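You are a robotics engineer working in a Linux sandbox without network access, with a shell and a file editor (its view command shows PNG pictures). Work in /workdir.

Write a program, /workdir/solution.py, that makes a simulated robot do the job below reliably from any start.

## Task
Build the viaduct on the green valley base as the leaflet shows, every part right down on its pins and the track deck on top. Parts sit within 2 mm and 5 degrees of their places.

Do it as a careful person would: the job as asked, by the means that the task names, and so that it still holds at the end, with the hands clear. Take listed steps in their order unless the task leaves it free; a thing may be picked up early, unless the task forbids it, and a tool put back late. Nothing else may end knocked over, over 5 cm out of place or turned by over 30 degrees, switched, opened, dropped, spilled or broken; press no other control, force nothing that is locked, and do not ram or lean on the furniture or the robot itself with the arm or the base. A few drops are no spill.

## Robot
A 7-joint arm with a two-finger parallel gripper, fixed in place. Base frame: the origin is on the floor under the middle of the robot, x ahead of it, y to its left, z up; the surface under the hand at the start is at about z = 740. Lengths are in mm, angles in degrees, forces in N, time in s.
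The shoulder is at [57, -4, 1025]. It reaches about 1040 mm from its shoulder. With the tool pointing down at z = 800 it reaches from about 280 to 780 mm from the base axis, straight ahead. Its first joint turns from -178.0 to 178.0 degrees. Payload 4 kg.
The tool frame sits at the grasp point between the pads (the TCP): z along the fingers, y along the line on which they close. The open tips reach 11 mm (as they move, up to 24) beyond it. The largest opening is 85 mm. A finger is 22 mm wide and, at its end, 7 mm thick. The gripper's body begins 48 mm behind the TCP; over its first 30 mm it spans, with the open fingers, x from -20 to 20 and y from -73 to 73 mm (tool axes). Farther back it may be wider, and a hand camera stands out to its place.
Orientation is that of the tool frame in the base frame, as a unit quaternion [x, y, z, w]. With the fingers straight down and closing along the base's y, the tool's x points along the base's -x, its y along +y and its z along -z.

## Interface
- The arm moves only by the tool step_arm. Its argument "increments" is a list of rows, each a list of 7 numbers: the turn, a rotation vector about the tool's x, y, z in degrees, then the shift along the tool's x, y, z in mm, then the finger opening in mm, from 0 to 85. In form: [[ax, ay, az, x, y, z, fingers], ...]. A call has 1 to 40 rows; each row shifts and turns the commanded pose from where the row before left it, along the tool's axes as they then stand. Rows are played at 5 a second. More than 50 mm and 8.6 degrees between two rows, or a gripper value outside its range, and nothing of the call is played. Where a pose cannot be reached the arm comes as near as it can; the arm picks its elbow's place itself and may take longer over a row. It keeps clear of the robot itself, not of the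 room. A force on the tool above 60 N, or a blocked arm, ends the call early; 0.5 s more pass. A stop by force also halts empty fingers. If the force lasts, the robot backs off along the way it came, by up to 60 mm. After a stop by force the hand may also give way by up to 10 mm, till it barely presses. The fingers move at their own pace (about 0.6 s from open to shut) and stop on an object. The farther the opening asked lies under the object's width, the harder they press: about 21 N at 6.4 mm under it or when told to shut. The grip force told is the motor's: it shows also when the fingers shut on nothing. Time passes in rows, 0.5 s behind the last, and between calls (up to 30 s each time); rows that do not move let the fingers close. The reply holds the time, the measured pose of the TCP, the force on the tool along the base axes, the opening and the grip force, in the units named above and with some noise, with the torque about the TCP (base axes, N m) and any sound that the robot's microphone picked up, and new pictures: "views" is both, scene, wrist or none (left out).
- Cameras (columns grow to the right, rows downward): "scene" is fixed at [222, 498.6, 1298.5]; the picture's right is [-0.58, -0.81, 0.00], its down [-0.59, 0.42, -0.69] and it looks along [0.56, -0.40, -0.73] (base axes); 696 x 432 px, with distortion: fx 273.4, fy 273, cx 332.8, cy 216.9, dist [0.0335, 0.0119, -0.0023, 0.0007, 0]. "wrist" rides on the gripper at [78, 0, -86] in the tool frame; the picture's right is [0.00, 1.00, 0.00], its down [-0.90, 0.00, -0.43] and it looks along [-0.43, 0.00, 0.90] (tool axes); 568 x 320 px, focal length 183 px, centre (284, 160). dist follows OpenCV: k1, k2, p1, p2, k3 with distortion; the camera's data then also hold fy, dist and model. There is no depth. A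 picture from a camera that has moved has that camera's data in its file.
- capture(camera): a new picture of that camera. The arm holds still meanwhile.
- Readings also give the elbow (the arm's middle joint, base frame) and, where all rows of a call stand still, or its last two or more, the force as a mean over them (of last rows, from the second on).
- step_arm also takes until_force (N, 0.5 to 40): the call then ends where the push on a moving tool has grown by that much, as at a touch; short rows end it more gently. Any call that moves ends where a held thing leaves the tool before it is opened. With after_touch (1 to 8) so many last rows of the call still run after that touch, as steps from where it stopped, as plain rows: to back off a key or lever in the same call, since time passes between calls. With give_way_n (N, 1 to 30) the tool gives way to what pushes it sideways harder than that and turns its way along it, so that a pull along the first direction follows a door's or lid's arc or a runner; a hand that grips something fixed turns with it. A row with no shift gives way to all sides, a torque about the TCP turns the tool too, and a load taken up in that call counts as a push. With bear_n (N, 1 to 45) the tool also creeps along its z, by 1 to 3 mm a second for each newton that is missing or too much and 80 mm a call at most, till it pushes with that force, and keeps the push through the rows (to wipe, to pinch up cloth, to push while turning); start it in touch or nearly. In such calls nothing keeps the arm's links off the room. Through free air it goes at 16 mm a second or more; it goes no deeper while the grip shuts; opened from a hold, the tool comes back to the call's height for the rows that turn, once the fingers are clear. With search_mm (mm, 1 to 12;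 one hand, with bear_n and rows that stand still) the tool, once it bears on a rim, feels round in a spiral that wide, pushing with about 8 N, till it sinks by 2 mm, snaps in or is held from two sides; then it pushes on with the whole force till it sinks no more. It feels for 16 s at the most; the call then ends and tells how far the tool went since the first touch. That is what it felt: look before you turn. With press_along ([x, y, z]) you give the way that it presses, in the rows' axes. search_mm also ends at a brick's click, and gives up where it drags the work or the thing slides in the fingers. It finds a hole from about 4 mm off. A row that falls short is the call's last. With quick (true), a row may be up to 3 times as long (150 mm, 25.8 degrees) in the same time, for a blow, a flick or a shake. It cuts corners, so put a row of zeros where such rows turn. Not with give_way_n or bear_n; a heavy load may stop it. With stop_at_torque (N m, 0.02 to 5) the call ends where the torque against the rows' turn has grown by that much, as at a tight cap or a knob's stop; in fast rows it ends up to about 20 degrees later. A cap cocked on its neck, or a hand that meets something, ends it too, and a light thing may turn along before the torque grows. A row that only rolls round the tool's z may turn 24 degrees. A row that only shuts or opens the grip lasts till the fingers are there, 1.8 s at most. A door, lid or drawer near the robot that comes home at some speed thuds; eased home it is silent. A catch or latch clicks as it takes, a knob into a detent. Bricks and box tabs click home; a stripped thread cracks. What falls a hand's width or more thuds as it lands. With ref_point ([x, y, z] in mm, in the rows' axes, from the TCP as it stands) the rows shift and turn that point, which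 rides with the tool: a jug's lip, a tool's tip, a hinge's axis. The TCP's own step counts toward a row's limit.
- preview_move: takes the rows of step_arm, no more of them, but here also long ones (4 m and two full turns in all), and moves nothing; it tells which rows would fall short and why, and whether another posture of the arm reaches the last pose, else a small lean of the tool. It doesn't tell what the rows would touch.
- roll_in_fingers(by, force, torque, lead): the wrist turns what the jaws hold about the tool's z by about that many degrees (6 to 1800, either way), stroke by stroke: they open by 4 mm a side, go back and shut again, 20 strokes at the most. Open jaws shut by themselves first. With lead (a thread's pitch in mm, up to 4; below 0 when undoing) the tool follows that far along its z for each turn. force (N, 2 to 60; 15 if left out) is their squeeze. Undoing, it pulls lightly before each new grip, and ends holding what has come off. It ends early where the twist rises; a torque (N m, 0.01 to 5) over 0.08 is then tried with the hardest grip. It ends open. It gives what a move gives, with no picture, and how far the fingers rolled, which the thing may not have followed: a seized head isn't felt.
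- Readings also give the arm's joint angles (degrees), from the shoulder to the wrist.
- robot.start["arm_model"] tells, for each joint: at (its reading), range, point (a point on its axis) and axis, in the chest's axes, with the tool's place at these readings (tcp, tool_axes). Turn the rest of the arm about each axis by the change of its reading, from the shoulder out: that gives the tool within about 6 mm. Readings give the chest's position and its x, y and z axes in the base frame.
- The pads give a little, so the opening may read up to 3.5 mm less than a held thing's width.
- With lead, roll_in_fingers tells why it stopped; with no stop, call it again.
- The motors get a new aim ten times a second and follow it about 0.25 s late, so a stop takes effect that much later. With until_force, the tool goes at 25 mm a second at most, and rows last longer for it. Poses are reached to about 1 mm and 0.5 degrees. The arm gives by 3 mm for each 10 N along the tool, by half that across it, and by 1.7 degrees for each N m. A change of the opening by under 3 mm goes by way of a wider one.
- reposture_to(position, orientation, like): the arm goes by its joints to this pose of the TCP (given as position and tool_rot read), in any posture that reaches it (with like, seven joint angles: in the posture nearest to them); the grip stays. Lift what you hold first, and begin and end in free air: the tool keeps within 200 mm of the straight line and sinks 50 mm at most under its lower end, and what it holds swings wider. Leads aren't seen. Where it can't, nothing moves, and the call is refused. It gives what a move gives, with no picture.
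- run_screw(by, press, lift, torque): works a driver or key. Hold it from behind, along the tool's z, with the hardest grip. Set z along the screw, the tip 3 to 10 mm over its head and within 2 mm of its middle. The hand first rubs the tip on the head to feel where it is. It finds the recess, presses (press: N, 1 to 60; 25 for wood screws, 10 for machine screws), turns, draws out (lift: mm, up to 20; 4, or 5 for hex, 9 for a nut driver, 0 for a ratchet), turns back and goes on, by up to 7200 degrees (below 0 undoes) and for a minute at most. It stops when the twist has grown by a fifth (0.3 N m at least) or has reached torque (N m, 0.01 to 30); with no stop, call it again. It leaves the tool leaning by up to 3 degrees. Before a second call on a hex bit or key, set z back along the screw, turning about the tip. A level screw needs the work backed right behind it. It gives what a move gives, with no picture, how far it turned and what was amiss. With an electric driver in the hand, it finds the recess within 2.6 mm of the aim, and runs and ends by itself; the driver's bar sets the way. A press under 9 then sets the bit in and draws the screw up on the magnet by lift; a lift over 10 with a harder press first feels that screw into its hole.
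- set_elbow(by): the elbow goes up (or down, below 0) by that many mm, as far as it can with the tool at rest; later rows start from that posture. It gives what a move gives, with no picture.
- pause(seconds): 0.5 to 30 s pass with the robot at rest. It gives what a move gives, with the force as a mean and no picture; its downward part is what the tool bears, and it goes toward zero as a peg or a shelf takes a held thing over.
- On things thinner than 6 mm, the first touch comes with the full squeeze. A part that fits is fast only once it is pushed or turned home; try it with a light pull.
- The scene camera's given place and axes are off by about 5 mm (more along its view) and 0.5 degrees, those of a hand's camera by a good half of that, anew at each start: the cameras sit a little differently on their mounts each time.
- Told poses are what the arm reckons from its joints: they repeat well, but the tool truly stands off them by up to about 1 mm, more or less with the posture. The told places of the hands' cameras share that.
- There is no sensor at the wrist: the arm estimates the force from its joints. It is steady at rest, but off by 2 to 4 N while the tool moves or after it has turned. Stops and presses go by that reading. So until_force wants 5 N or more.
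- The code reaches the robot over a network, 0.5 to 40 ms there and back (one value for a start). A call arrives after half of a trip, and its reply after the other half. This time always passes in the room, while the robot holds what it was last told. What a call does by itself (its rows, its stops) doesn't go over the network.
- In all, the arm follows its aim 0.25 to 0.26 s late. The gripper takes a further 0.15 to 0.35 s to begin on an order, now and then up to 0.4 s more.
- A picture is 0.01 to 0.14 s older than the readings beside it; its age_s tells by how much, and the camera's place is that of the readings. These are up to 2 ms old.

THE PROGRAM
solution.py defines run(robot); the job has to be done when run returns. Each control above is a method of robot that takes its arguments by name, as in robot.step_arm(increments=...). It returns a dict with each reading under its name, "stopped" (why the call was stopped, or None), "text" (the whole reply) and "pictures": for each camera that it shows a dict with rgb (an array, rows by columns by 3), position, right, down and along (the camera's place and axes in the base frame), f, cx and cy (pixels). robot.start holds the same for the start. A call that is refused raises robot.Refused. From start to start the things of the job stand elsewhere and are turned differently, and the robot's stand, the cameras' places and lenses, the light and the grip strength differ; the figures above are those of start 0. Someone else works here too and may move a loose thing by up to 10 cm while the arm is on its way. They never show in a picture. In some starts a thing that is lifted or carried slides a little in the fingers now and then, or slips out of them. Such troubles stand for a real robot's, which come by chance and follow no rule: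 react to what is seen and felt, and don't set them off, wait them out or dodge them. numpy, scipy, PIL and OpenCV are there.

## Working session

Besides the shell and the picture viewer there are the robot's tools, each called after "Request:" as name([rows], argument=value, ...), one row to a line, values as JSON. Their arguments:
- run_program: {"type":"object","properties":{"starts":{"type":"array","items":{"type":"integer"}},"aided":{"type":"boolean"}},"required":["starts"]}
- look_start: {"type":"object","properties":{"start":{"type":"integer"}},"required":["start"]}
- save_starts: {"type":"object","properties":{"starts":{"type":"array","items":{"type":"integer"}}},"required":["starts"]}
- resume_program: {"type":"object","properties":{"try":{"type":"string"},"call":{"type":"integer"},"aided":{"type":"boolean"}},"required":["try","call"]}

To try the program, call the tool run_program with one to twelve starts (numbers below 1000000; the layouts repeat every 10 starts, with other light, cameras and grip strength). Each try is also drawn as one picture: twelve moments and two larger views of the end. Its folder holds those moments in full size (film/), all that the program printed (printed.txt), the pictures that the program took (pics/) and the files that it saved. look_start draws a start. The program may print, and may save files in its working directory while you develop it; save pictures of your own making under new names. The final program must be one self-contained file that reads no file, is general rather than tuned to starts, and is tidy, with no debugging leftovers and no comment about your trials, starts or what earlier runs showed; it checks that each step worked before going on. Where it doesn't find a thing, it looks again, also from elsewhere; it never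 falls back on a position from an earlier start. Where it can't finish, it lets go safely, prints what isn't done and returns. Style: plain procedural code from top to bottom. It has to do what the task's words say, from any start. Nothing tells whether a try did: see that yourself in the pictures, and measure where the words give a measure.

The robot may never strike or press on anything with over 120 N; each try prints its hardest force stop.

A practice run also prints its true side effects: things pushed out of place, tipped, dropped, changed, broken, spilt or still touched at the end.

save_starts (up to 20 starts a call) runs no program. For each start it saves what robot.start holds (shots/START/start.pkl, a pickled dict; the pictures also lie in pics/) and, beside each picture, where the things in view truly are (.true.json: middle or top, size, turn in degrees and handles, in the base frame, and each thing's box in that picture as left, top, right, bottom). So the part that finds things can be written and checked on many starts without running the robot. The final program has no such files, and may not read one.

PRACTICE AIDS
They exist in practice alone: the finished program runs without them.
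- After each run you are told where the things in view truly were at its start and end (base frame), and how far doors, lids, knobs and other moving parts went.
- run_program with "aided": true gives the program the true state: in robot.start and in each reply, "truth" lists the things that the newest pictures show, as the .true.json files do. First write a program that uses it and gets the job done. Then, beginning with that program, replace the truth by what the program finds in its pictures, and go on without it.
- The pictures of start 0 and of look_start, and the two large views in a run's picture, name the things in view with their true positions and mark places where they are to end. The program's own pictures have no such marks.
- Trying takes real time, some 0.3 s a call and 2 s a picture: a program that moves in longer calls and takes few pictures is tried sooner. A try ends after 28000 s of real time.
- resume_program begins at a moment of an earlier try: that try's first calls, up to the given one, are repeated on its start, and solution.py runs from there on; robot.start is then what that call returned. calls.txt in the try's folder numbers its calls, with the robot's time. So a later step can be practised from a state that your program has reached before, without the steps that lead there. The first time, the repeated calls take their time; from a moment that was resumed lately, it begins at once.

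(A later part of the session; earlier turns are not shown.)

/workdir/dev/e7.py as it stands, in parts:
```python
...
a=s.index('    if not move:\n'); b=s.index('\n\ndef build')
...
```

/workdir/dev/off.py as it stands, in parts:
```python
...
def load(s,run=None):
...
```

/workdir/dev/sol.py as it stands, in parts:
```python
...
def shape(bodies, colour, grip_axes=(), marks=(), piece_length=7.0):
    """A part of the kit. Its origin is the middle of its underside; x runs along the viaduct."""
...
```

Request:
run_program(starts=[140,141,142,143,144,145,146,147,148,149])

```text
start 140: the program ran to its end; ended at 1289 s after 621 calls; force stops 0; side effects: none; picture: runs/037_start140/film.png
truly, at the start (base frame, mm): stone abutment middle [608.0, -347.0, 771.0], turned 78.0 degrees; stone abutment middle [449.0, 127.0, 771.0], turned 11.0 degrees; pier footing middle [418.0, -9.0, 751.0], turned -155.0 degrees; short stone pier middle [540.0, -313.0, 763.0], turned -162.0 degrees; pier cap middle [437.0, 64.0, 748.0], turned -19.0 degrees; pier footing middle [491.0, 247.0, 751.0], turned 87.0 degrees; tall stone pier middle [664.0, -215.0, 775.0], turned 65.0 degrees; pier cap middle [642.0, -42.0, 748.0], turned -87.0 degrees; pier footing middle [691.0, 41.0, 751.0], turned 82.0 degrees; medium stone pier middle [688.0, -117.0, 769.0], turned -159.0 degrees; pier cap middle [591.0, -92.0, 748.0], turned 100.0 degrees; girder span middle [713.0, 231.0, 748.0], turned 14.0 degrees; girder span middle [588.0, 90.0, 748.0], turned -96.0 degrees; girder span middle [438.0, -189.0, 748.0], turned 24.0 degrees; girder span middle [421.0, -110.0, 748.0], turned -158.0 degrees; track deck middle [535.0, -56.0, 748.0], turned -91.0 degrees
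truly, at the end (base frame, mm): stone abutment middle [770.0, -247.0, 831.0], turned -90.0 degrees; stone abutment middle [770.0, 133.0, 831.0], turned 91.0 degrees; pier footing middle [770.0, -57.0, 763.0], turned 90.0 degrees; short stone pier middle [770.0, 33.0, 813.0], turned 90.0 degrees; pier cap middle [770.0, -147.0, 836.0], turned 90.0 degrees; pier footing middle [770.0, 33.0, 787.0], turned 90.0 degrees; tall stone pier middle [770.0, -57.0, 801.0], turned 90.0 degrees; pier cap middle [770.0, -57.0, 836.0], turned 90.0 degrees; pier footing middle [770.0, -147.0, 775.0], turned 90.0 degrees; medium stone pier middle [770.0, -147.0, 807.0], turned 90.0 degrees; pier cap middle [770.0, 33.0, 836.0], turned -90.0 degrees; girder span middle [770.0, -12.0, 848.0], turned 90.0 degrees; girder span middle [770.0, -192.0, 848.0], turned -90.0 degrees; girder span middle [770.0, 78.0, 848.0], turned 90.0 degrees; girder span middle [770.0, -102.0, 848.0], turned -90.0 degrees; track deck middle [770.0, -58.0, 857.0], turned -90.0 degrees
The footing slipped out of the fingers and will be looked for.
The girder slipped out of the fingers and will be looked for.
The viaduct is built.

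start 141: the program ran to its end; ended at 935 s after 454 calls; force stops 0; side effects: none; picture: runs/037_start141/film.png
truly, at the start (base frame, mm): stone abutment middle [606.0, -172.0, 771.0], turned -38.0 degrees; stone abutment middle [616.0, 162.0, 771.0], turned -178.0 degrees; pier footing middle [399.0, 251.0, 751.0], turned -94.0 degrees; short stone pier middle [703.0, -209.0, 763.0], turned 86.0 degrees; pier cap middle [623.0, -101.0, 748.0], turned 10.0 degrees; pier footing middle [458.0, 359.0, 751.0], turned -129.0 degrees; tall stone pier middle [567.0, -234.0, 775.0], turned -102.0 degrees; pier cap middle [541.0, 410.0, 748.0], turned -175.0 degrees; pier footing middle [587.0, 36.0, 751.0], turned -118.0 degrees; medium stone pier middle [540.0, -110.0, 769.0], turned 94.0 degrees; pier cap middle [558.0, 103.0, 748.0], turned -62.0 degrees; girder span middle [364.0, 149.0, 748.0], turned 120.0 degrees; girder span middle [644.0, 276.0, 748.0], turned -128.0 degrees; girder span middle [402.0, -63.0, 748.0], turned 66.0 degrees; girder span middle [378.0, -197.0, 748.0], turned 60.0 degrees; track deck middle [492.0, 43.0, 748.0], turned -90.0 degrees
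truly, at the end (base frame, mm): stone abutment middle [720.0, -147.0, 831.0], turned -90.0 degrees; stone abutment middle [720.0, 233.0, 831.0], turned 90.0 degrees; pier footing middle [720.0, 133.0, 787.0], turned 90.0 degrees; short stone pier middle [720.0, 133.0, 813.0], turned 90.0 degrees; pier cap middle [720.0, 43.0, 836.0], turned 90.0 degrees; pier footing middle [720.0, 43.0, 763.0], turned -90.0 degrees; tall stone pier middle [720.0, 43.0, 801.0], turned -90.0 degrees; pier cap middle [720.0, -47.0, 836.0], turned 90.0 degrees; pier footing middle [720.0, -47.0, 775.0], turned -90.0 degrees; medium stone pier middle [720.0, -47.0, 807.0], turned -90.0 degrees; pier cap middle [720.0, 133.0, 836.0], turned 90.0 degrees; girder span middle [721.0, 178.0, 848.0], turned 90.0 degrees; girder span middle [721.0, -92.0, 848.0], turned 90.0 degrees; girder span middle [721.0, 88.0, 848.0], turned 90.0 degrees; girder span middle [721.0, -2.0, 848.0], turned -90.0 degrees; track deck middle [720.0, 43.0, 857.0], turned -90.0 degrees
The viaduct is built.

start 142: the program ran to its end; ended at 851 s after 425 calls; force stops 0; side effects: none; picture: runs/037_start142/film.png
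truly, at the start (base frame, mm): stone abutment middle [569.0, -217.0, 771.0], turned -122.0 degrees; stone abutment middle [475.0, 232.0, 771.0], turned 69.0 degrees; pier footing middle [599.0, 337.0, 751.0], turned -135.0 degrees; short stone pier middle [352.0, -234.0, 763.0], turned -45.0 degrees; pier cap middle [792.0, 285.0, 748.0], turned -23.0 degrees; pier footing middle [408.0, -10.0, 751.0], turned 176.0 degrees; tall stone pier middle [374.0, -111.0, 775.0], turned 71.0 degrees; pier cap middle [540.0, 176.0, 748.0], turned 163.0 degrees; pier footing middle [600.0, 93.0, 751.0], turned -93.0 degrees; medium stone pier middle [597.0, -114.0, 769.0], turned 110.0 degrees; pier cap middle [445.0, -289.0, 748.0], turned 178.0 degrees; girder span middle [618.0, 208.0, 748.0], turned -56.0 degrees; girder span middle [602.0, -38.0, 748.0], turned 20.0 degrees; girder span middle [349.0, 103.0, 748.0], turned 39.0 degrees; girder span middle [551.0, -308.0, 748.0], turned 33.0 degrees; track deck middle [492.0, -7.0, 748.0], turned -90.0 degrees
truly, at the end (base frame, mm): stone abutment middle [720.0, 182.0, 831.0], turned 90.0 degrees; stone abutment middle [720.0, -198.0, 831.0], turned -90.0 degrees; pier footing middle [720.0, -97.0, 775.0], turned -90.0 degrees; short stone pier middle [720.0, 83.0, 813.0], turned 90.0 degrees; pier cap middle [720.0, -8.0, 836.0], turned 90.0 degrees; pier footing middle [720.0, -8.0, 763.0], turned 90.0 degrees; tall stone pier middle [720.0, -8.0, 801.0], turned 90.0 degrees; pier cap middle [720.0, 83.0, 836.0], turned 90.0 degrees; pier footing middle [720.0, 83.0, 787.0], turned -90.0 degrees; medium stone pier middle [720.0, -98.0, 807.0], turned 90.0 degrees; pier cap middle [720.0, -98.0, 836.0], turned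 -90.0 degrees; girder span middle [720.0, -53.0, 848.0], turned -90.0 degrees; girder span middle [720.0, 127.0, 848.0], turned 90.0 degrees; girder span middle [720.0, 37.0, 848.0], turned 90.0 degrees; girder span middle [720.0, -143.0, 848.0], turned 90.0 degrees; track deck middle [719.0, -8.0, 857.0], turned 90.0 degrees
The viaduct is built.

start 143: the program ran to its end; ended at 1304 s after 605 calls; force stops 0; side effects: none; picture: runs/037_start143/film.png
truly, at the start (base frame, mm): stone abutment middle [506.0, -377.0, 771.0], turned -166.0 degrees; stone abutment middle [569.0, -174.0, 771.0], turned 79.0 degrees; pier footing middle [603.0, -385.0, 751.0], turned -34.0 degrees; short stone pier middle [243.0, -437.0, 763.0], turned -117.0 degrees; pier cap middle [702.0, -194.0, 748.0], turned -16.0 degrees; pier footing middle [732.0, -293.0, 751.0], turned 39.0 degrees; tall stone pier middle [362.0, -274.0, 775.0], turned -118.0 degrees; pier cap middle [345.0, -667.0, 748.0], turned -140.0 degrees; pier footing middle [654.0, -295.0, 751.0], turned 55.0 degrees; medium stone pier middle [294.0, -635.0, 769.0], turned -117.0 degrees; pier cap middle [222.0, -491.0, 748.0], turned 137.0 degrees; girder span middle [462.0, -178.0, 748.0], turned 65.0 degrees; girder span middle [584.0, -261.0, 748.0], turned 32.0 degrees; girder span middle [420.0, -463.0, 748.0], turned -9.0 degrees; girder span middle [288.0, -293.0, 748.0], turned 112.0 degrees; track deck middle [406.0, -355.0, 748.0], turned -134.0 degrees
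truly, at the end (base frame, mm): stone abutment middle [440.0, -649.0, 831.0], turned -136.0 degrees; stone abutment middle [709.0, -380.0, 831.0], turned 45.0 degrees; pier footing middle [511.0, -578.0, 775.0], turned 45.0 degrees; short stone pier middle [638.0, -451.0, 813.0], turned 45.0 degrees; pier cap middle [575.0, -515.0, 836.0], turned -135.0 degrees; pier footing middle [575.0, -515.0, 763.0], turned 45.0 degrees; tall stone pier middle [575.0, -515.0, 801.0], turned -135.0 degrees; pier cap middle [511.0, -578.0, 836.0], turned 43.0 degrees; pier footing middle [638.0, -451.0, 787.0], turned 45.0 degrees; pier cap middle [638.0, -450.0, 836.0], turned -135.0 degrees; track deck middle [575.0, -514.0, 857.0], turned 45.0 degrees; viaduct leaflet middle [649.0, -676.0, 873.0], turned -129.0 degrees
The deck slipped out of the fingers and will be looked for.
The viaduct is built.

start 144: the program ran to its end; ended at 1159 s after 537 calls; force stops 0; side effects: none; picture: runs/037_start144/film.png
truly, at the start (base frame, mm): stone abutment middle [390.0, -193.0, 771.0], turned 147.0 degrees; stone abutment middle [626.0, 319.0, 771.0], turned -164.0 degrees; pier footing middle [556.0, 245.0, 751.0], turned 125.0 degrees; short stone pier middle [418.0, -73.0, 763.0], turned 109.0 degrees; pier cap middle [437.0, 358.0, 748.0], turned -133.0 degrees; pier footing middle [604.0, -60.0, 751.0], turned 103.0 degrees; tall stone pier middle [324.0, -97.0, 775.0], turned -178.0 degrees; pier cap middle [711.0, 309.0, 748.0], turned 50.0 degrees; pier footing middle [591.0, 78.0, 751.0], turned -174.0 degrees; medium stone pier middle [650.0, 134.0, 769.0], turned -62.0 degrees; pier cap middle [374.0, 35.0, 748.0], turned 95.0 degrees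; girder span middle [401.0, 232.0, 748.0], turned 51.0 degrees; girder span middle [647.0, 52.0, 748.0], turned -84.0 degrees; girder span middle [521.0, -214.0, 748.0], turned -16.0 degrees; girder span middle [563.0, -140.0, 748.0], turned -31.0 degrees; track deck middle [477.0, 103.0, 748.0], turned -90.0 degrees
truly, at the end (base frame, mm): stone abutment middle [720.0, -147.0, 831.0], turned -90.0 degrees; stone abutment middle [720.0, 233.0, 831.0], turned 90.0 degrees; pier footing middle [720.0, -47.0, 775.0], turned 90.0 degrees; short stone pier middle [720.0, 133.0, 813.0], turned -90.0 degrees; pier cap middle [720.0, 133.0, 836.0], turned -90.0 degrees; pier footing middle [720.0, 43.0, 763.0], turned 90.0 degrees; tall stone pier middle [720.0, 43.0, 801.0], turned -90.0 degrees; pier cap middle [720.0, -47.0, 836.0], turned 90.0 degrees; pier footing middle [720.0, 133.0, 787.0], turned 90.0 degrees; medium stone pier middle [720.0, -47.0, 807.0], turned -90.0 degrees; pier cap middle [720.0, 43.0, 836.0], turned -90.0 degrees; girder span middle [720.0, 178.0, 848.0], turned 90.0 degrees; girder span middle [720.0, -92.0, 848.0], turned 90.0 degrees; girder span middle [720.0, -2.0, 848.0], turned 90.0 degrees; girder span middle [720.0, 89.0, 848.0], turned 90.0 degrees; track deck middle [720.0, 44.0, 857.0], turned -90.0 degrees
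The viaduct is built.

start 145: the program ran to its end; ended at 1065 s after 520 calls; force stops 0; side effects: none; picture: runs/037_start145/film.png
truly, at the start (base frame, mm): stone abutment middle [448.0, -155.0, 771.0], turned 5.0 degrees; stone abutment middle [629.0, 359.0, 771.0], turned -176.0 degrees; pier footing middle [780.0, 318.0, 751.0], turned 3.0 degrees; short stone pier middle [654.0, -243.0, 763.0], turned 141.0 degrees; pier cap middle [478.0, 43.0, 748.0], turned -75.0 degrees; pier footing middle [649.0, 75.0, 751.0], turned 79.0 degrees; tall stone pier middle [731.0, -205.0, 775.0], turned -37.0 degrees; pier cap middle [673.0, -99.0, 748.0], turned 24.0 degrees; pier footing middle [647.0, 243.0, 751.0], turned -18.0 degrees; medium stone pier middle [616.0, -143.0, 769.0], turned -95.0 degrees; pier cap middle [535.0, -183.0, 748.0], turned 31.0 degrees; girder span middle [675.0, 1.0, 748.0], turned -30.0 degrees; girder span middle [441.0, 293.0, 748.0], turned -175.0 degrees; girder span middle [395.0, 68.0, 748.0], turned -29.0 degrees; girder span middle [456.0, -62.0, 748.0], turned 154.0 degrees; track deck middle [557.0, 113.0, 748.0], turned -92.0 degrees
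truly, at the end (base frame, mm): stone abutment middle [770.0, -147.0, 831.0], turned -90.0 degrees; stone abutment middle [770.0, 233.0, 831.0], turned 90.0 degrees; pier footing middle [770.0, -47.0, 775.0], turned -90.0 degrees; short stone pier middle [770.0, 133.0, 813.0], turned -89.0 degrees; pier cap middle [770.0, 43.0, 836.0], turned 89.0 degrees; pier footing middle [770.0, 43.0, 763.0], turned 90.0 degrees; tall stone pier middle [770.0, 43.0, 801.0], turned 90.0 degrees; pier cap middle [770.0, 133.0, 836.0], turned 90.0 degrees; pier footing middle [770.0, 133.0, 787.0], turned 90.0 degrees; medium stone pier middle [770.0, -47.0, 807.0], turned 91.0 degrees; pier cap middle [770.0, -47.0, 836.0], turned 92.0 degrees; girder span middle [770.0, -92.0, 848.0], turned -90.0 degrees; girder span middle [770.0, -2.0, 848.0], turned 90.0 degrees; girder span middle [770.0, 178.0, 848.0], turned -90.0 degrees; girder span middle [770.0, 88.0, 848.0], turned 90.0 degrees; track deck middle [770.0, 43.0, 857.0], turned 90.0 degrees
The viaduct is built.

start 146: the program ran to its end; ended at 1143 s after 542 calls; force stops 0; side effects: none; picture: runs/037_start146/film.png
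truly, at the start (base frame, mm): stone abutment middle [795.0, -266.0, 771.0], turned 22.0 degrees; stone abutment middle [361.0, 102.0, 771.0], turned 108.0 degrees; pier footing middle [513.0, 265.0, 751.0], turned 58.0 degrees; short stone pier middle [318.0, -243.0, 763.0], turned -23.0 degrees; pier cap middle [704.0, -307.0, 748.0], turned -179.0 degrees; pier footing middle [433.0, 48.0, 751.0], turned -129.0 degrees; tall stone pier middle [371.0, -128.0, 775.0], turned -11.0 degrees; pier cap middle [582.0, 201.0, 748.0], turned 166.0 degrees; pier footing middle [594.0, 62.0, 751.0], turned 152.0 degrees; medium stone pier middle [644.0, -170.0, 769.0], turned -174.0 degrees; pier cap middle [449.0, -68.0, 748.0], turned 145.0 degrees; girder span middle [689.0, 196.0, 748.0], turned 47.0 degrees; girder span middle [602.0, -40.0, 748.0], turned 25.0 degrees; girder span middle [572.0, -227.0, 748.0], turned 121.0 degrees; girder span middle [424.0, -305.0, 748.0], turned 118.0 degrees; track deck middle [505.0, -63.0, 748.0], turned -90.0 degrees
truly, at the end (base frame, mm): stone abutment middle [720.0, -247.0, 831.0], turned -90.0 degrees; stone abutment middle [720.0, 133.0, 831.0], turned 90.0 degrees; pier footing middle [720.0, 33.0, 787.0], turned -90.0 degrees; short stone pier middle [720.0, 33.0, 813.0], turned -90.0 degrees; pier cap middle [720.0, -147.0, 836.0], turned -90.0 degrees; pier footing middle [720.0, -57.0, 763.0], turned 90.0 degrees; tall stone pier middle [720.0, -57.0, 801.0], turned -90.0 degrees; pier cap middle [720.0, -57.0, 836.0], turned 90.0 degrees; pier footing middle [720.0, -147.0, 775.0], turned -90.0 degrees; medium stone pier middle [720.0, -147.0, 807.0], turned -90.0 degrees; pier cap middle [720.0, 33.0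, 836.0], turned 90.0 degrees; girder span middle [720.0, -192.0, 848.0], turned -90.0 degrees; girder span middle [720.0, 78.0, 848.0], turned -90.0 degrees; girder span middle [720.0, -102.0, 848.0], turned 90.0 degrees; girder span middle [720.0, -12.0, 848.0], turned -90.0 degrees; track deck middle [720.0, -57.0, 857.0], turned 90.0 degrees
The footing slipped out of the fingers and will be looked for.
The girder slipped out of the fingers and will be looked for.
The viaduct is built.

start 147: the program ran to its end; ended at 1029 s after 452 calls; force stops 0; side effects: none; picture: runs/037_start147/film.png
truly, at the start (base frame, mm): stone abutment middle [463.0, 14.0, 771.0], turned 24.0 degrees; stone abutment middle [791.0, 287.0, 771.0], turned 57.0 degrees; pier footing middle [441.0, 160.0, 751.0], turned -89.0 degrees; short stone pier middle [538.0, -290.0, 763.0], turned 148.0 degrees; pier cap middle [507.0, -117.0, 748.0], turned -8.0 degrees; pier footing middle [429.0, 226.0, 751.0], turned 101.0 degrees; tall stone pier middle [422.0, -115.0, 775.0], turned -84.0 degrees; pier cap middle [663.0, -4.0, 748.0], turned 4.0 degrees; pier footing middle [631.0, 286.0, 751.0], turned 118.0 degrees; medium stone pier middle [638.0, -202.0, 769.0], turned -69.0 degrees; pier cap middle [769.0, -254.0, 748.0], turned -39.0 degrees; girder span middle [662.0, 99.0, 748.0], turned -102.0 degrees; girder span middle [719.0, 228.0, 748.0], turned 5.0 degrees; girder span middle [412.0, -211.0, 748.0], turned 17.0 degrees; girder span middle [676.0, -82.0, 748.0], turned 156.0 degrees; track deck middle [563.0, -27.0, 748.0], turned -88.0 degrees
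truly, at the end (base frame, mm): stone abutment middle [770.0, -197.0, 831.0], turned -91.0 degrees; stone abutment middle [770.0, 183.0, 831.0], turned 90.0 degrees; pier footing middle [770.0, 83.0, 787.0], turned -90.0 degrees; short stone pier middle [770.0, 83.0, 813.0], turned -90.0 degrees; pier cap middle [770.0, -7.0, 836.0], turned -90.0 degrees; pier footing middle [770.0, -7.0, 763.0], turned -90.0 degrees; tall stone pier middle [770.0, -7.0, 801.0], turned 90.0 degrees; pier cap middle [770.0, 83.0, 836.0], turned -90.0 degrees; pier footing middle [770.0, -97.0, 775.0], turned 90.0 degrees; medium stone pier middle [770.0, -97.0, 807.0], turned 90.0 degrees; pier cap middle [771.0, -97.0, 836.0], turned 90.0 degrees; girder span middle [771.0, 38.0, 848.0], turned -90.0 degrees; girder span middle [771.0, -142.0, 848.0], turned -90.0 degrees; girder span middle [770.0, 128.0, 848.0], turned -90.0 degrees; girder span middle [771.0, -52.0, 848.0], turned 90.0 degrees; track deck middle [771.0, -7.0, 857.0], turned -90.0 degrees
The viaduct is built.

start 148: the program ran to its end; ended at 771 s after 377 calls; force stops 0; side effects: none; picture: runs/037_start148/film.png
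truly, at the start (base frame, mm): stone abutment middle [450.0, -42.0, 771.0], turned 55.0 degrees; stone abutment middle [477.0, 204.0, 771.0], turned -41.0 degrees; pier footing middle [613.0, 119.0, 751.0], turned -8.0 degrees; short stone pier middle [622.0, 44.0, 763.0], turned -174.0 degrees; pier cap middle [693.0, -75.0, 748.0], turned -99.0 degrees; pier footing middle [818.0, 336.0, 751.0], turned -42.0 degrees; tall stone pier middle [591.0, -60.0, 775.0], turned -164.0 degrees; pier cap middle [723.0, -208.0, 748.0], turned -154.0 degrees; pier footing middle [477.0, 66.0, 751.0], turned -139.0 degrees; medium stone pier middle [687.0, 64.0, 769.0], turned -132.0 degrees; pier cap middle [381.0, 48.0, 748.0], turned -68.0 degrees; girder span middle [609.0, 266.0, 748.0], turned 160.0 degrees; girder span middle [548.0, 358.0, 748.0], turned 22.0 degrees; girder span middle [646.0, -196.0, 748.0], turned -110.0 degrees; girder span middle [438.0, -170.0, 748.0], turned -154.0 degrees; track deck middle [542.0, 43.0, 748.0], turned -90.0 degrees
truly, at the end (base frame, mm): stone abutment middle [770.0, -147.0, 831.0], turned -91.0 degrees; stone abutment middle [770.0, 233.0, 831.0], turned 90.0 degrees; pier footing middle [770.0, 133.0, 787.0], turned 90.0 degrees; short stone pier middle [770.0, 133.0, 813.0], turned 90.0 degrees; pier cap middle [770.0, 43.0, 836.0], turned -91.0 degrees; pier footing middle [770.0, -47.0, 775.0], turned -90.0 degrees; tall stone pier middle [770.0, 43.0, 801.0], turned -90.0 degrees; pier cap middle [770.0, -47.0, 836.0], turned 91.0 degrees; pier footing middle [770.0, 43.0, 763.0], turned 90.0 degrees; medium stone pier middle [770.0, -47.0, 807.0], turned -90.0 degrees; pier cap middle [770.0, 133.0, 836.0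], turned -90.0 degrees; girder span middle [769.0, 178.0, 848.0], turned 90.0 degrees; girder span middle [770.0, 88.0, 848.0], turned 90.0 degrees; girder span middle [771.0, -93.0, 848.0], turned -90.0 degrees; girder span middle [770.0, -2.0, 848.0], turned 90.0 degrees; track deck middle [770.0, 43.0, 857.0], turned 90.0 degrees
The viaduct is built.

start 149: the program ran to its end; ended at 894 s after 417 calls; force stops 0; side effects: none; picture: runs/037_start149/film.png
truly, at the start (base frame, mm): stone abutment middle [447.0, -140.0, 771.0], turned 167.0 degrees; stone abutment middle [579.0, 53.0, 771.0], turned -170.0 degrees; pier footing middle [777.0, 176.0, 751.0], turned 46.0 degrees; short stone pier middle [568.0, -402.0, 763.0], turned -124.0 degrees; pier cap middle [602.0, -120.0, 748.0], turned 38.0 degrees; pier footing middle [645.0, -8.0, 751.0], turned -174.0 degrees; tall stone pier middle [579.0, -239.0, 775.0], turned -103.0 degrees; pier cap middle [361.0, -119.0, 748.0], turned -153.0 degrees; pier footing middle [671.0, 177.0, 751.0], turned 10.0 degrees; medium stone pier middle [618.0, -300.0, 769.0], turned 12.0 degrees; pier cap middle [651.0, -243.0, 748.0], turned -163.0 degrees; girder span middle [427.0, 160.0, 748.0], turned 151.0 degrees; girder span middle [378.0, 30.0, 748.0], turned -81.0 degrees; girder span middle [444.0, -307.0, 748.0], turned 168.0 degrees; girder span middle [392.0, -201.0, 748.0], turned 176.0 degrees; track deck middle [510.0, -70.0, 748.0], turned -90.0 degrees
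truly, at the end (base frame, mm): stone abutment middle [720.0, -297.0, 831.0], turned -90.0 degrees; stone abutment middle [720.0, 83.0, 831.0], turned 90.0 degrees; pier footing middle [720.0, -107.0, 763.0], turned 90.0 degrees; short stone pier middle [720.0, -17.0, 813.0], turned 90.0 degrees; pier cap middle [720.0, -17.0, 836.0], turned 90.0 degrees; pier footing middle [720.0, -197.0, 775.0], turned 90.0 degrees; tall stone pier middle [720.0, -107.0, 801.0], turned 90.0 degrees; pier cap middle [720.0, -107.0, 836.0], turned 90.0 degrees; pier footing middle [720.0, -17.0, 787.0], turned -90.0 degrees; medium stone pier middle [720.0, -197.0, 807.0], turned -90.0 degrees; pier cap middle [720.0, -197.0, 836.0], turned 90.0 degrees; girder span middle [720.0, 28.0, 848.0], turned 90.0 degrees; girder span middle [720.0, -242.0, 848.0], turned 90.0 degrees; girder span middle [720.0, -152.0, 848.0], turned 90.0 degrees; girder span middle [720.0, -62.0, 848.0], turned 90.0 degrees; track deck middle [720.0, -106.0, 857.0], turned 90.0 degrees
The viaduct is built.
```

View /workdir/runs/037_start143/film.png

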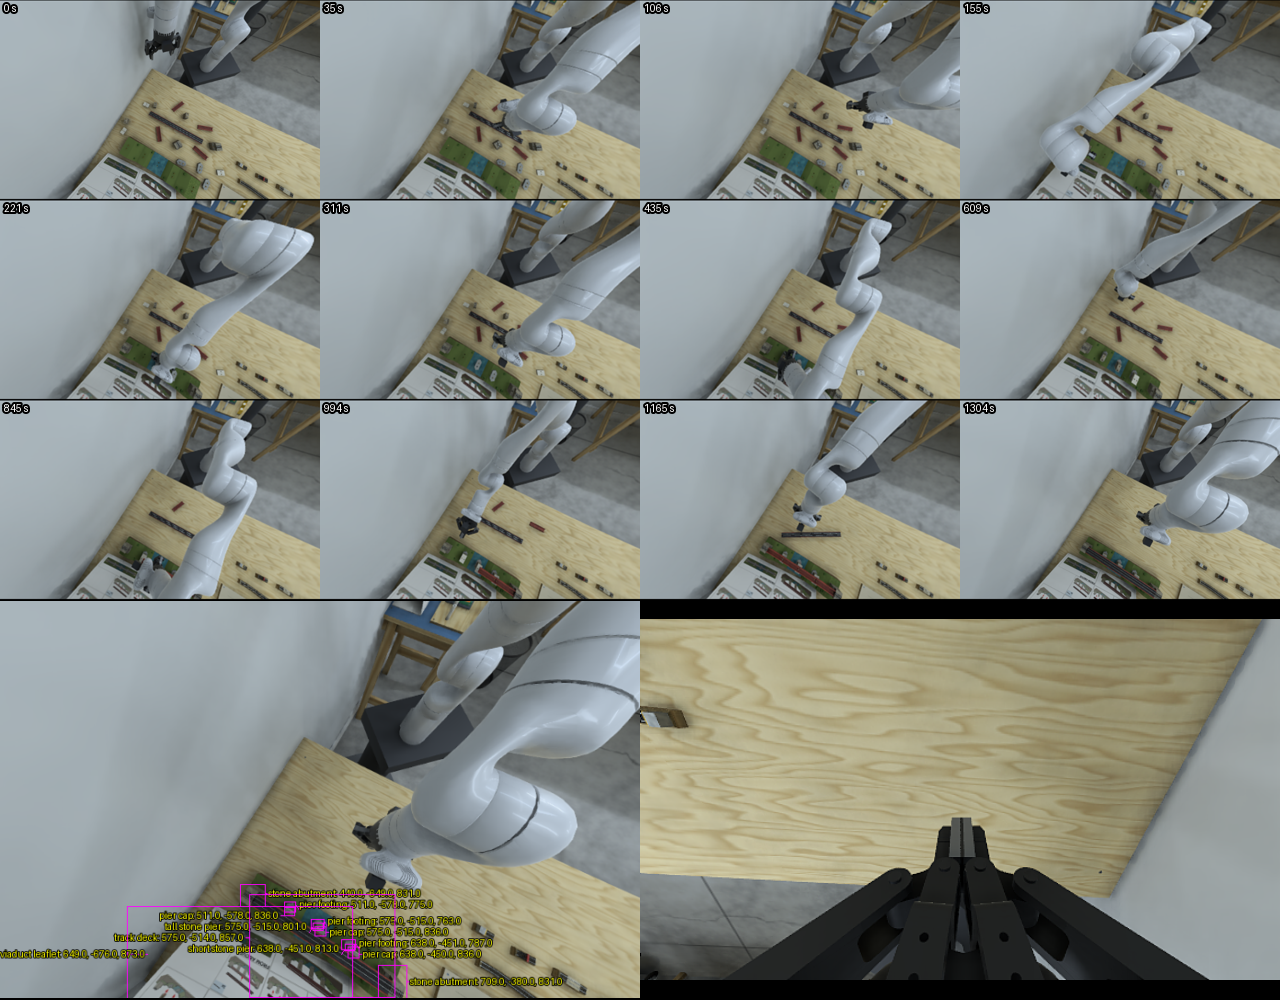

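```bash
cd /workdir/runs/037_start143/pics; python3 - <<'E'
import glob,cv2,numpy as np
F=sorted(glob.glob('*_wrist.png'))
print(len(F),[x[:3] for x in F[-80:]])
f=F[-8:-4]
ims=[cv2.imread(x) for x in f]
cv2.imwrite('/workdir/tmp/a.png',np.vstack([np.hstack(ims[:2]),np.hstack(ims[2:])]))
E
```

```text
162 ['347', '351', '353', '355', '357', '362', '366', '371', '376', '381', '385', '395', '400', '404', '409', '415', '422', '426', '431', '436', '443', '446', '450', '456', '466', '468', '470', '472', '474', '478', '480', '482', '484', '490', '494', '499', '510', '512', '514', '516', '518', '521', '523', '525', '527', '533', '537', '542', '549', '554', '558', '564', '569', '573', '577', '587', '589', '591', '593', '596', '598', '600', '602', '604', '608', '612', '618', '625', '629', '631', '634', '636', '640', '642', '644', '646', '652', '654', '657', '659']
```

View /workdir/tmp/a.png

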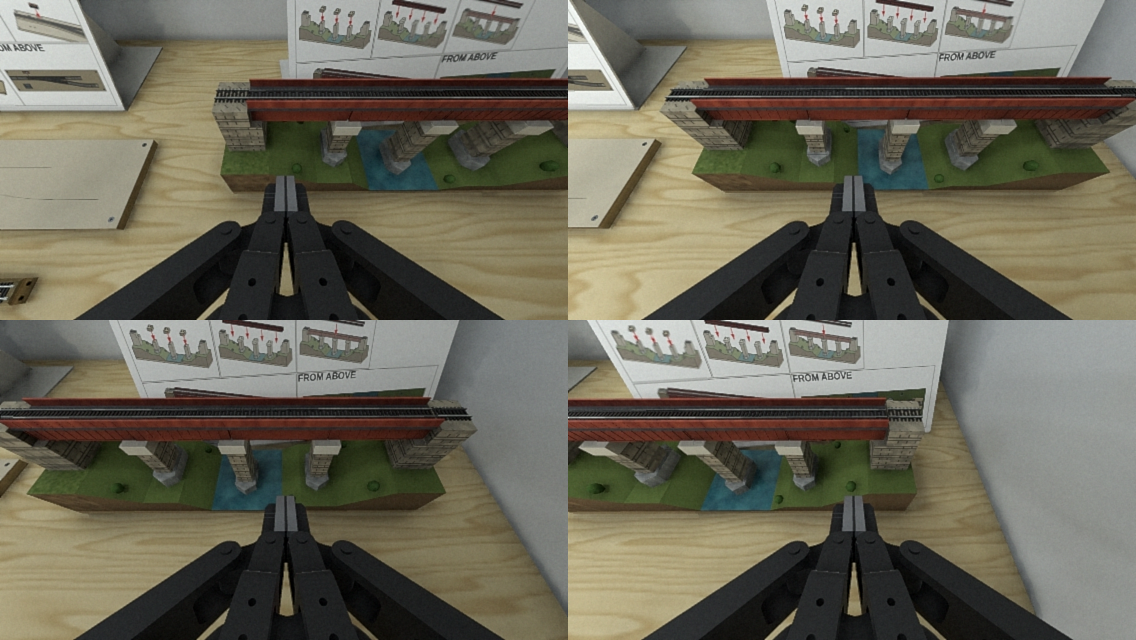

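```bash
cd /workdir/runs/037_start143; ls film; python3 - <<'E'
import glob,cv2,numpy as np
F=sorted(glob.glob('film/*.png'))
ims=[cv2.imread(x) for x in F]
print([(f,i.shape) for f,i in zip(F,ims)][:3])
ims=[i for i in ims if i.shape==ims[0].shape][:12]
h,w=ims[0].shape[:2]
c=[cv2.resize(i[int(h*.62):,int(w*.15):int(w*.75)],None,fx=380/(w*.6),fy=380/(w*.6)) for i in ims]
cv2.imwrite('/workdir/tmp/a.png',np.vstack([np.hstack(c[k:k+3]) for k in range(0,12,3)]))
E
grep -l "leaflet" ../*/printed.txt | head
```

```text
00_0s.png
01_35s.png
02_106s.png
03_155s.png
04_221s.png
05_311s.png
06_435s.png
07_609s.png
08_845s.png
09_994s.png
10_1165s.png
11_1304s.png
[('film/00_0s.png', (400, 640, 3)), ('film/01_35s.png', (400, 640, 3)), ('film/02_106s.png', (400, 640, 3))]
```

View /workdir/tmp/a.png

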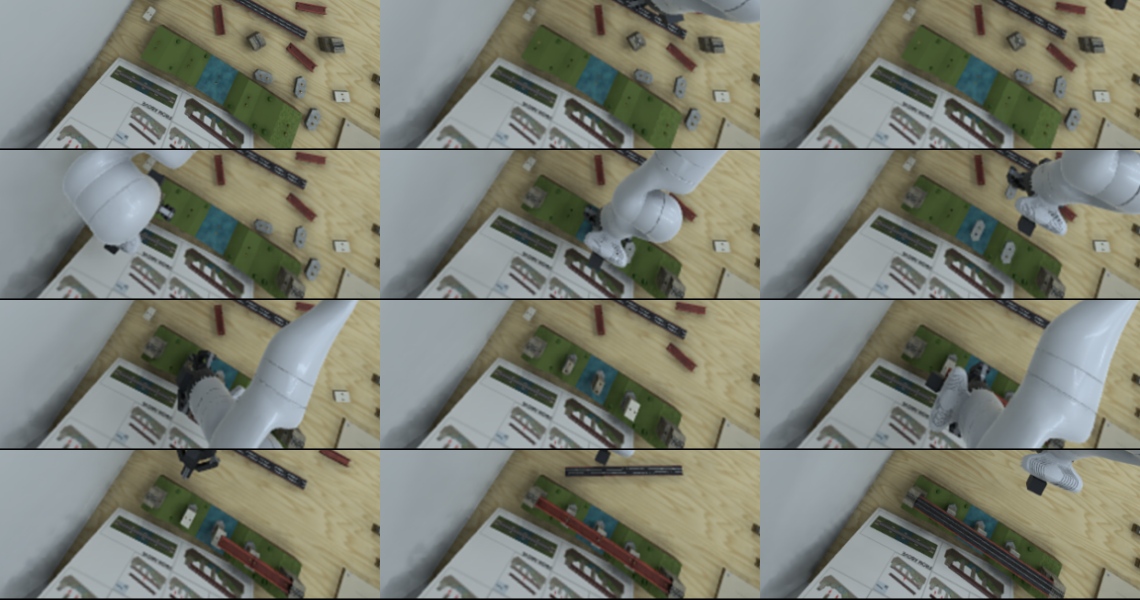

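```bash
cd /workdir/runs; python3 - <<'E'
import glob,cv2,numpy as np
for r in sorted(glob.glob('03[3-7]_start1?3')):
    F=sorted(glob.glob(r+'/film/*.png'))
    ims=[cv2.imread(x,0).astype(np.float32) for x in F]
    if r.endswith('143'):
        t=ims[0][345:375,205:275]
        for f,i in zip(F,ims):
            m=cv2.matchTemplate(i[335:385,195:285],t,cv2.TM_CCOEFF_NORMED); k=np.unravel_index(m.argmax(),m.shape)
            print(f[-12:],np.array(k)-10,round(float(m.max()),2))
        t=ims[0][370:395,285:330]
        for f,i in zip(F,ims):
            m=cv2.matchTemplate(i[365:400,275:340],t,cv2.TM_CCOEFF_NORMED); k=np.unravel_index(m.argmax(),m.shape)
            print(f[-12:],np.array(k)-(5,10),round(float(m.max()),2))
E
grep -l -i leaflet ../shots/*/pics/*.true.json | head; python3 - <<'E'
import json
for s in (3,13):
  for c in ('scene','wrist'):
    j=json.load(open(f'/workdir/shots/{s}/pics/000_{c}.true.json'))
    print(s,c,[t for t in (j if isinstance(j,list) else j.get('things',j)) if 'leaf' in t['name']])
E
```

```text
lm/00_0s.png [0 0] 1.0
m/01_35s.png [0 0] 0.99
/02_106s.png [0 0] 0.99
/03_155s.png [0 0] 0.78
/04_221s.png [0 0] 0.98
/05_311s.png [0 0] 0.99
/06_435s.png [0 0] 0.98
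/07_609s.png [0 0] 0.99
/08_845s.png [0 0] 0.94
/09_994s.png [0 0] 0.99
10_1165s.png [0 0] 0.99
11_1304s.png [0 0] 1.0
lm/00_0s.png [0 0] 1.0
m/01_35s.png [0 0] 0.99
/02_106s.png [0 0] 0.99
/03_155s.png [0 0] 0.99
/04_221s.png [0 0] 0.99
/05_311s.png [0 0] 0.99
/06_435s.png [-5 -7] 0.63
/07_609s.png [0 0] 0.99
/08_845s.png [  3 -10] 0.32
/09_994s.png [0 0] 0.99
10_1165s.png [0 0] 0.99
11_1304s.png [0 0] 0.99
3 scene []
3 wrist []
13 scene []
13 wrist []
```

```bash
cd /workdir/runs; python3 - <<'E'
import glob,cv2,numpy as np,json
F=sorted(glob.glob('037_start143/film/*.png'))
ims=[cv2.imread(x,0).astype(np.float32) for x in F]
for box in ((345,385,205,270),(372,398,285,335),(375,398,140,200)):
    a=ims[0][box[0]:box[1],box[2]:box[3]]
    out=[]
    for i in ims[1:]:
        b=i[box[0]:box[1],box[2]:box[3]]
        try:
            cc,W=cv2.findTransformECC(a,b,np.eye(2,3,dtype=np.float32),cv2.MOTION_TRANSLATION,(3,100,1e-6),None,1)
            out.append(np.round(W[:,2].astype(float),2).tolist() if cc>.97 else None)
        except Exception: out.append(None)
    print(out)
E
sed -n '1,3p' 037_start143/calls.txt; grep -v "step_arm$\|reposture_to$" 037_start143/calls.txt | head; cat 037_start143/printed.txt
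```

```text
[[0.0, -0.01], [0.01, -0.0], None, [0.05, 0.02], [-0.02, -0.02], [0.06, 0.04], [0.02, 0.0], None, [-0.0, 0.02], [0.01, 0.03], [0.02, 0.06]]
[[0.04, 0.01], [0.03, 0.0], [0.05, 0.0], [0.04, 0.03], [0.03, 0.03], None, [0.01, 0.02], None, [0.01, -0.02], [-0.0, -0.02], [-0.05, -0.01]]
[[-0.03, 0.0], [-0.01, 0.01], [-0.01, -0.02], [0.0, -0.01], [-0.02, 0.05], [-0.01, -0.02], [-0.02, 0.03], [0.03, -0.05], [-0.02, 0.02], [-0.01, 0.03], [-0.0, -0.0]]
1 1.7 s step_arm
2 7.2 s reposture_to
3 7.9 s step_arm
The deck slipped out of the fingers and will be looked for.
The viaduct is built.
```

```bash
cd /workdir; python3 - <<'E'
import cv2,numpy as np,glob
best=None
for f in glob.glob('runs/037_start14[0-4]/pics/0[0-3]*_wrist.png')+glob.glob('shots/?/pics/000_*.png'):
    i=cv2.imread(f); g=cv2.cvtColor(i,cv2.COLOR_BGR2HSV)
    red=((g[...,0]<4)|(g[...,0]>176))&(g[...,1]>120)&(g[...,2]>130)
    white=cv2.blur(((g[...,1]<25)&(g[...,2]>150)).astype(np.float32),(15,15))>0.55
    n=cv2.connectedComponents((red&white).astype(np.uint8))[0]
    if not best or n>best[0]: best=(n,f)
print(best)
cv2.imwrite('tmp/a.png',cv2.resize(cv2.imread(best[1]),None,fx=2,fy=2,interpolation=cv2.INTER_CUBIC))
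E
md5sum solution.py
```

```text
(10, 'runs/037_start143/pics/030_wrist.png')
947d0f8483230c497f91ce0ee4d89b06  solution.py
```

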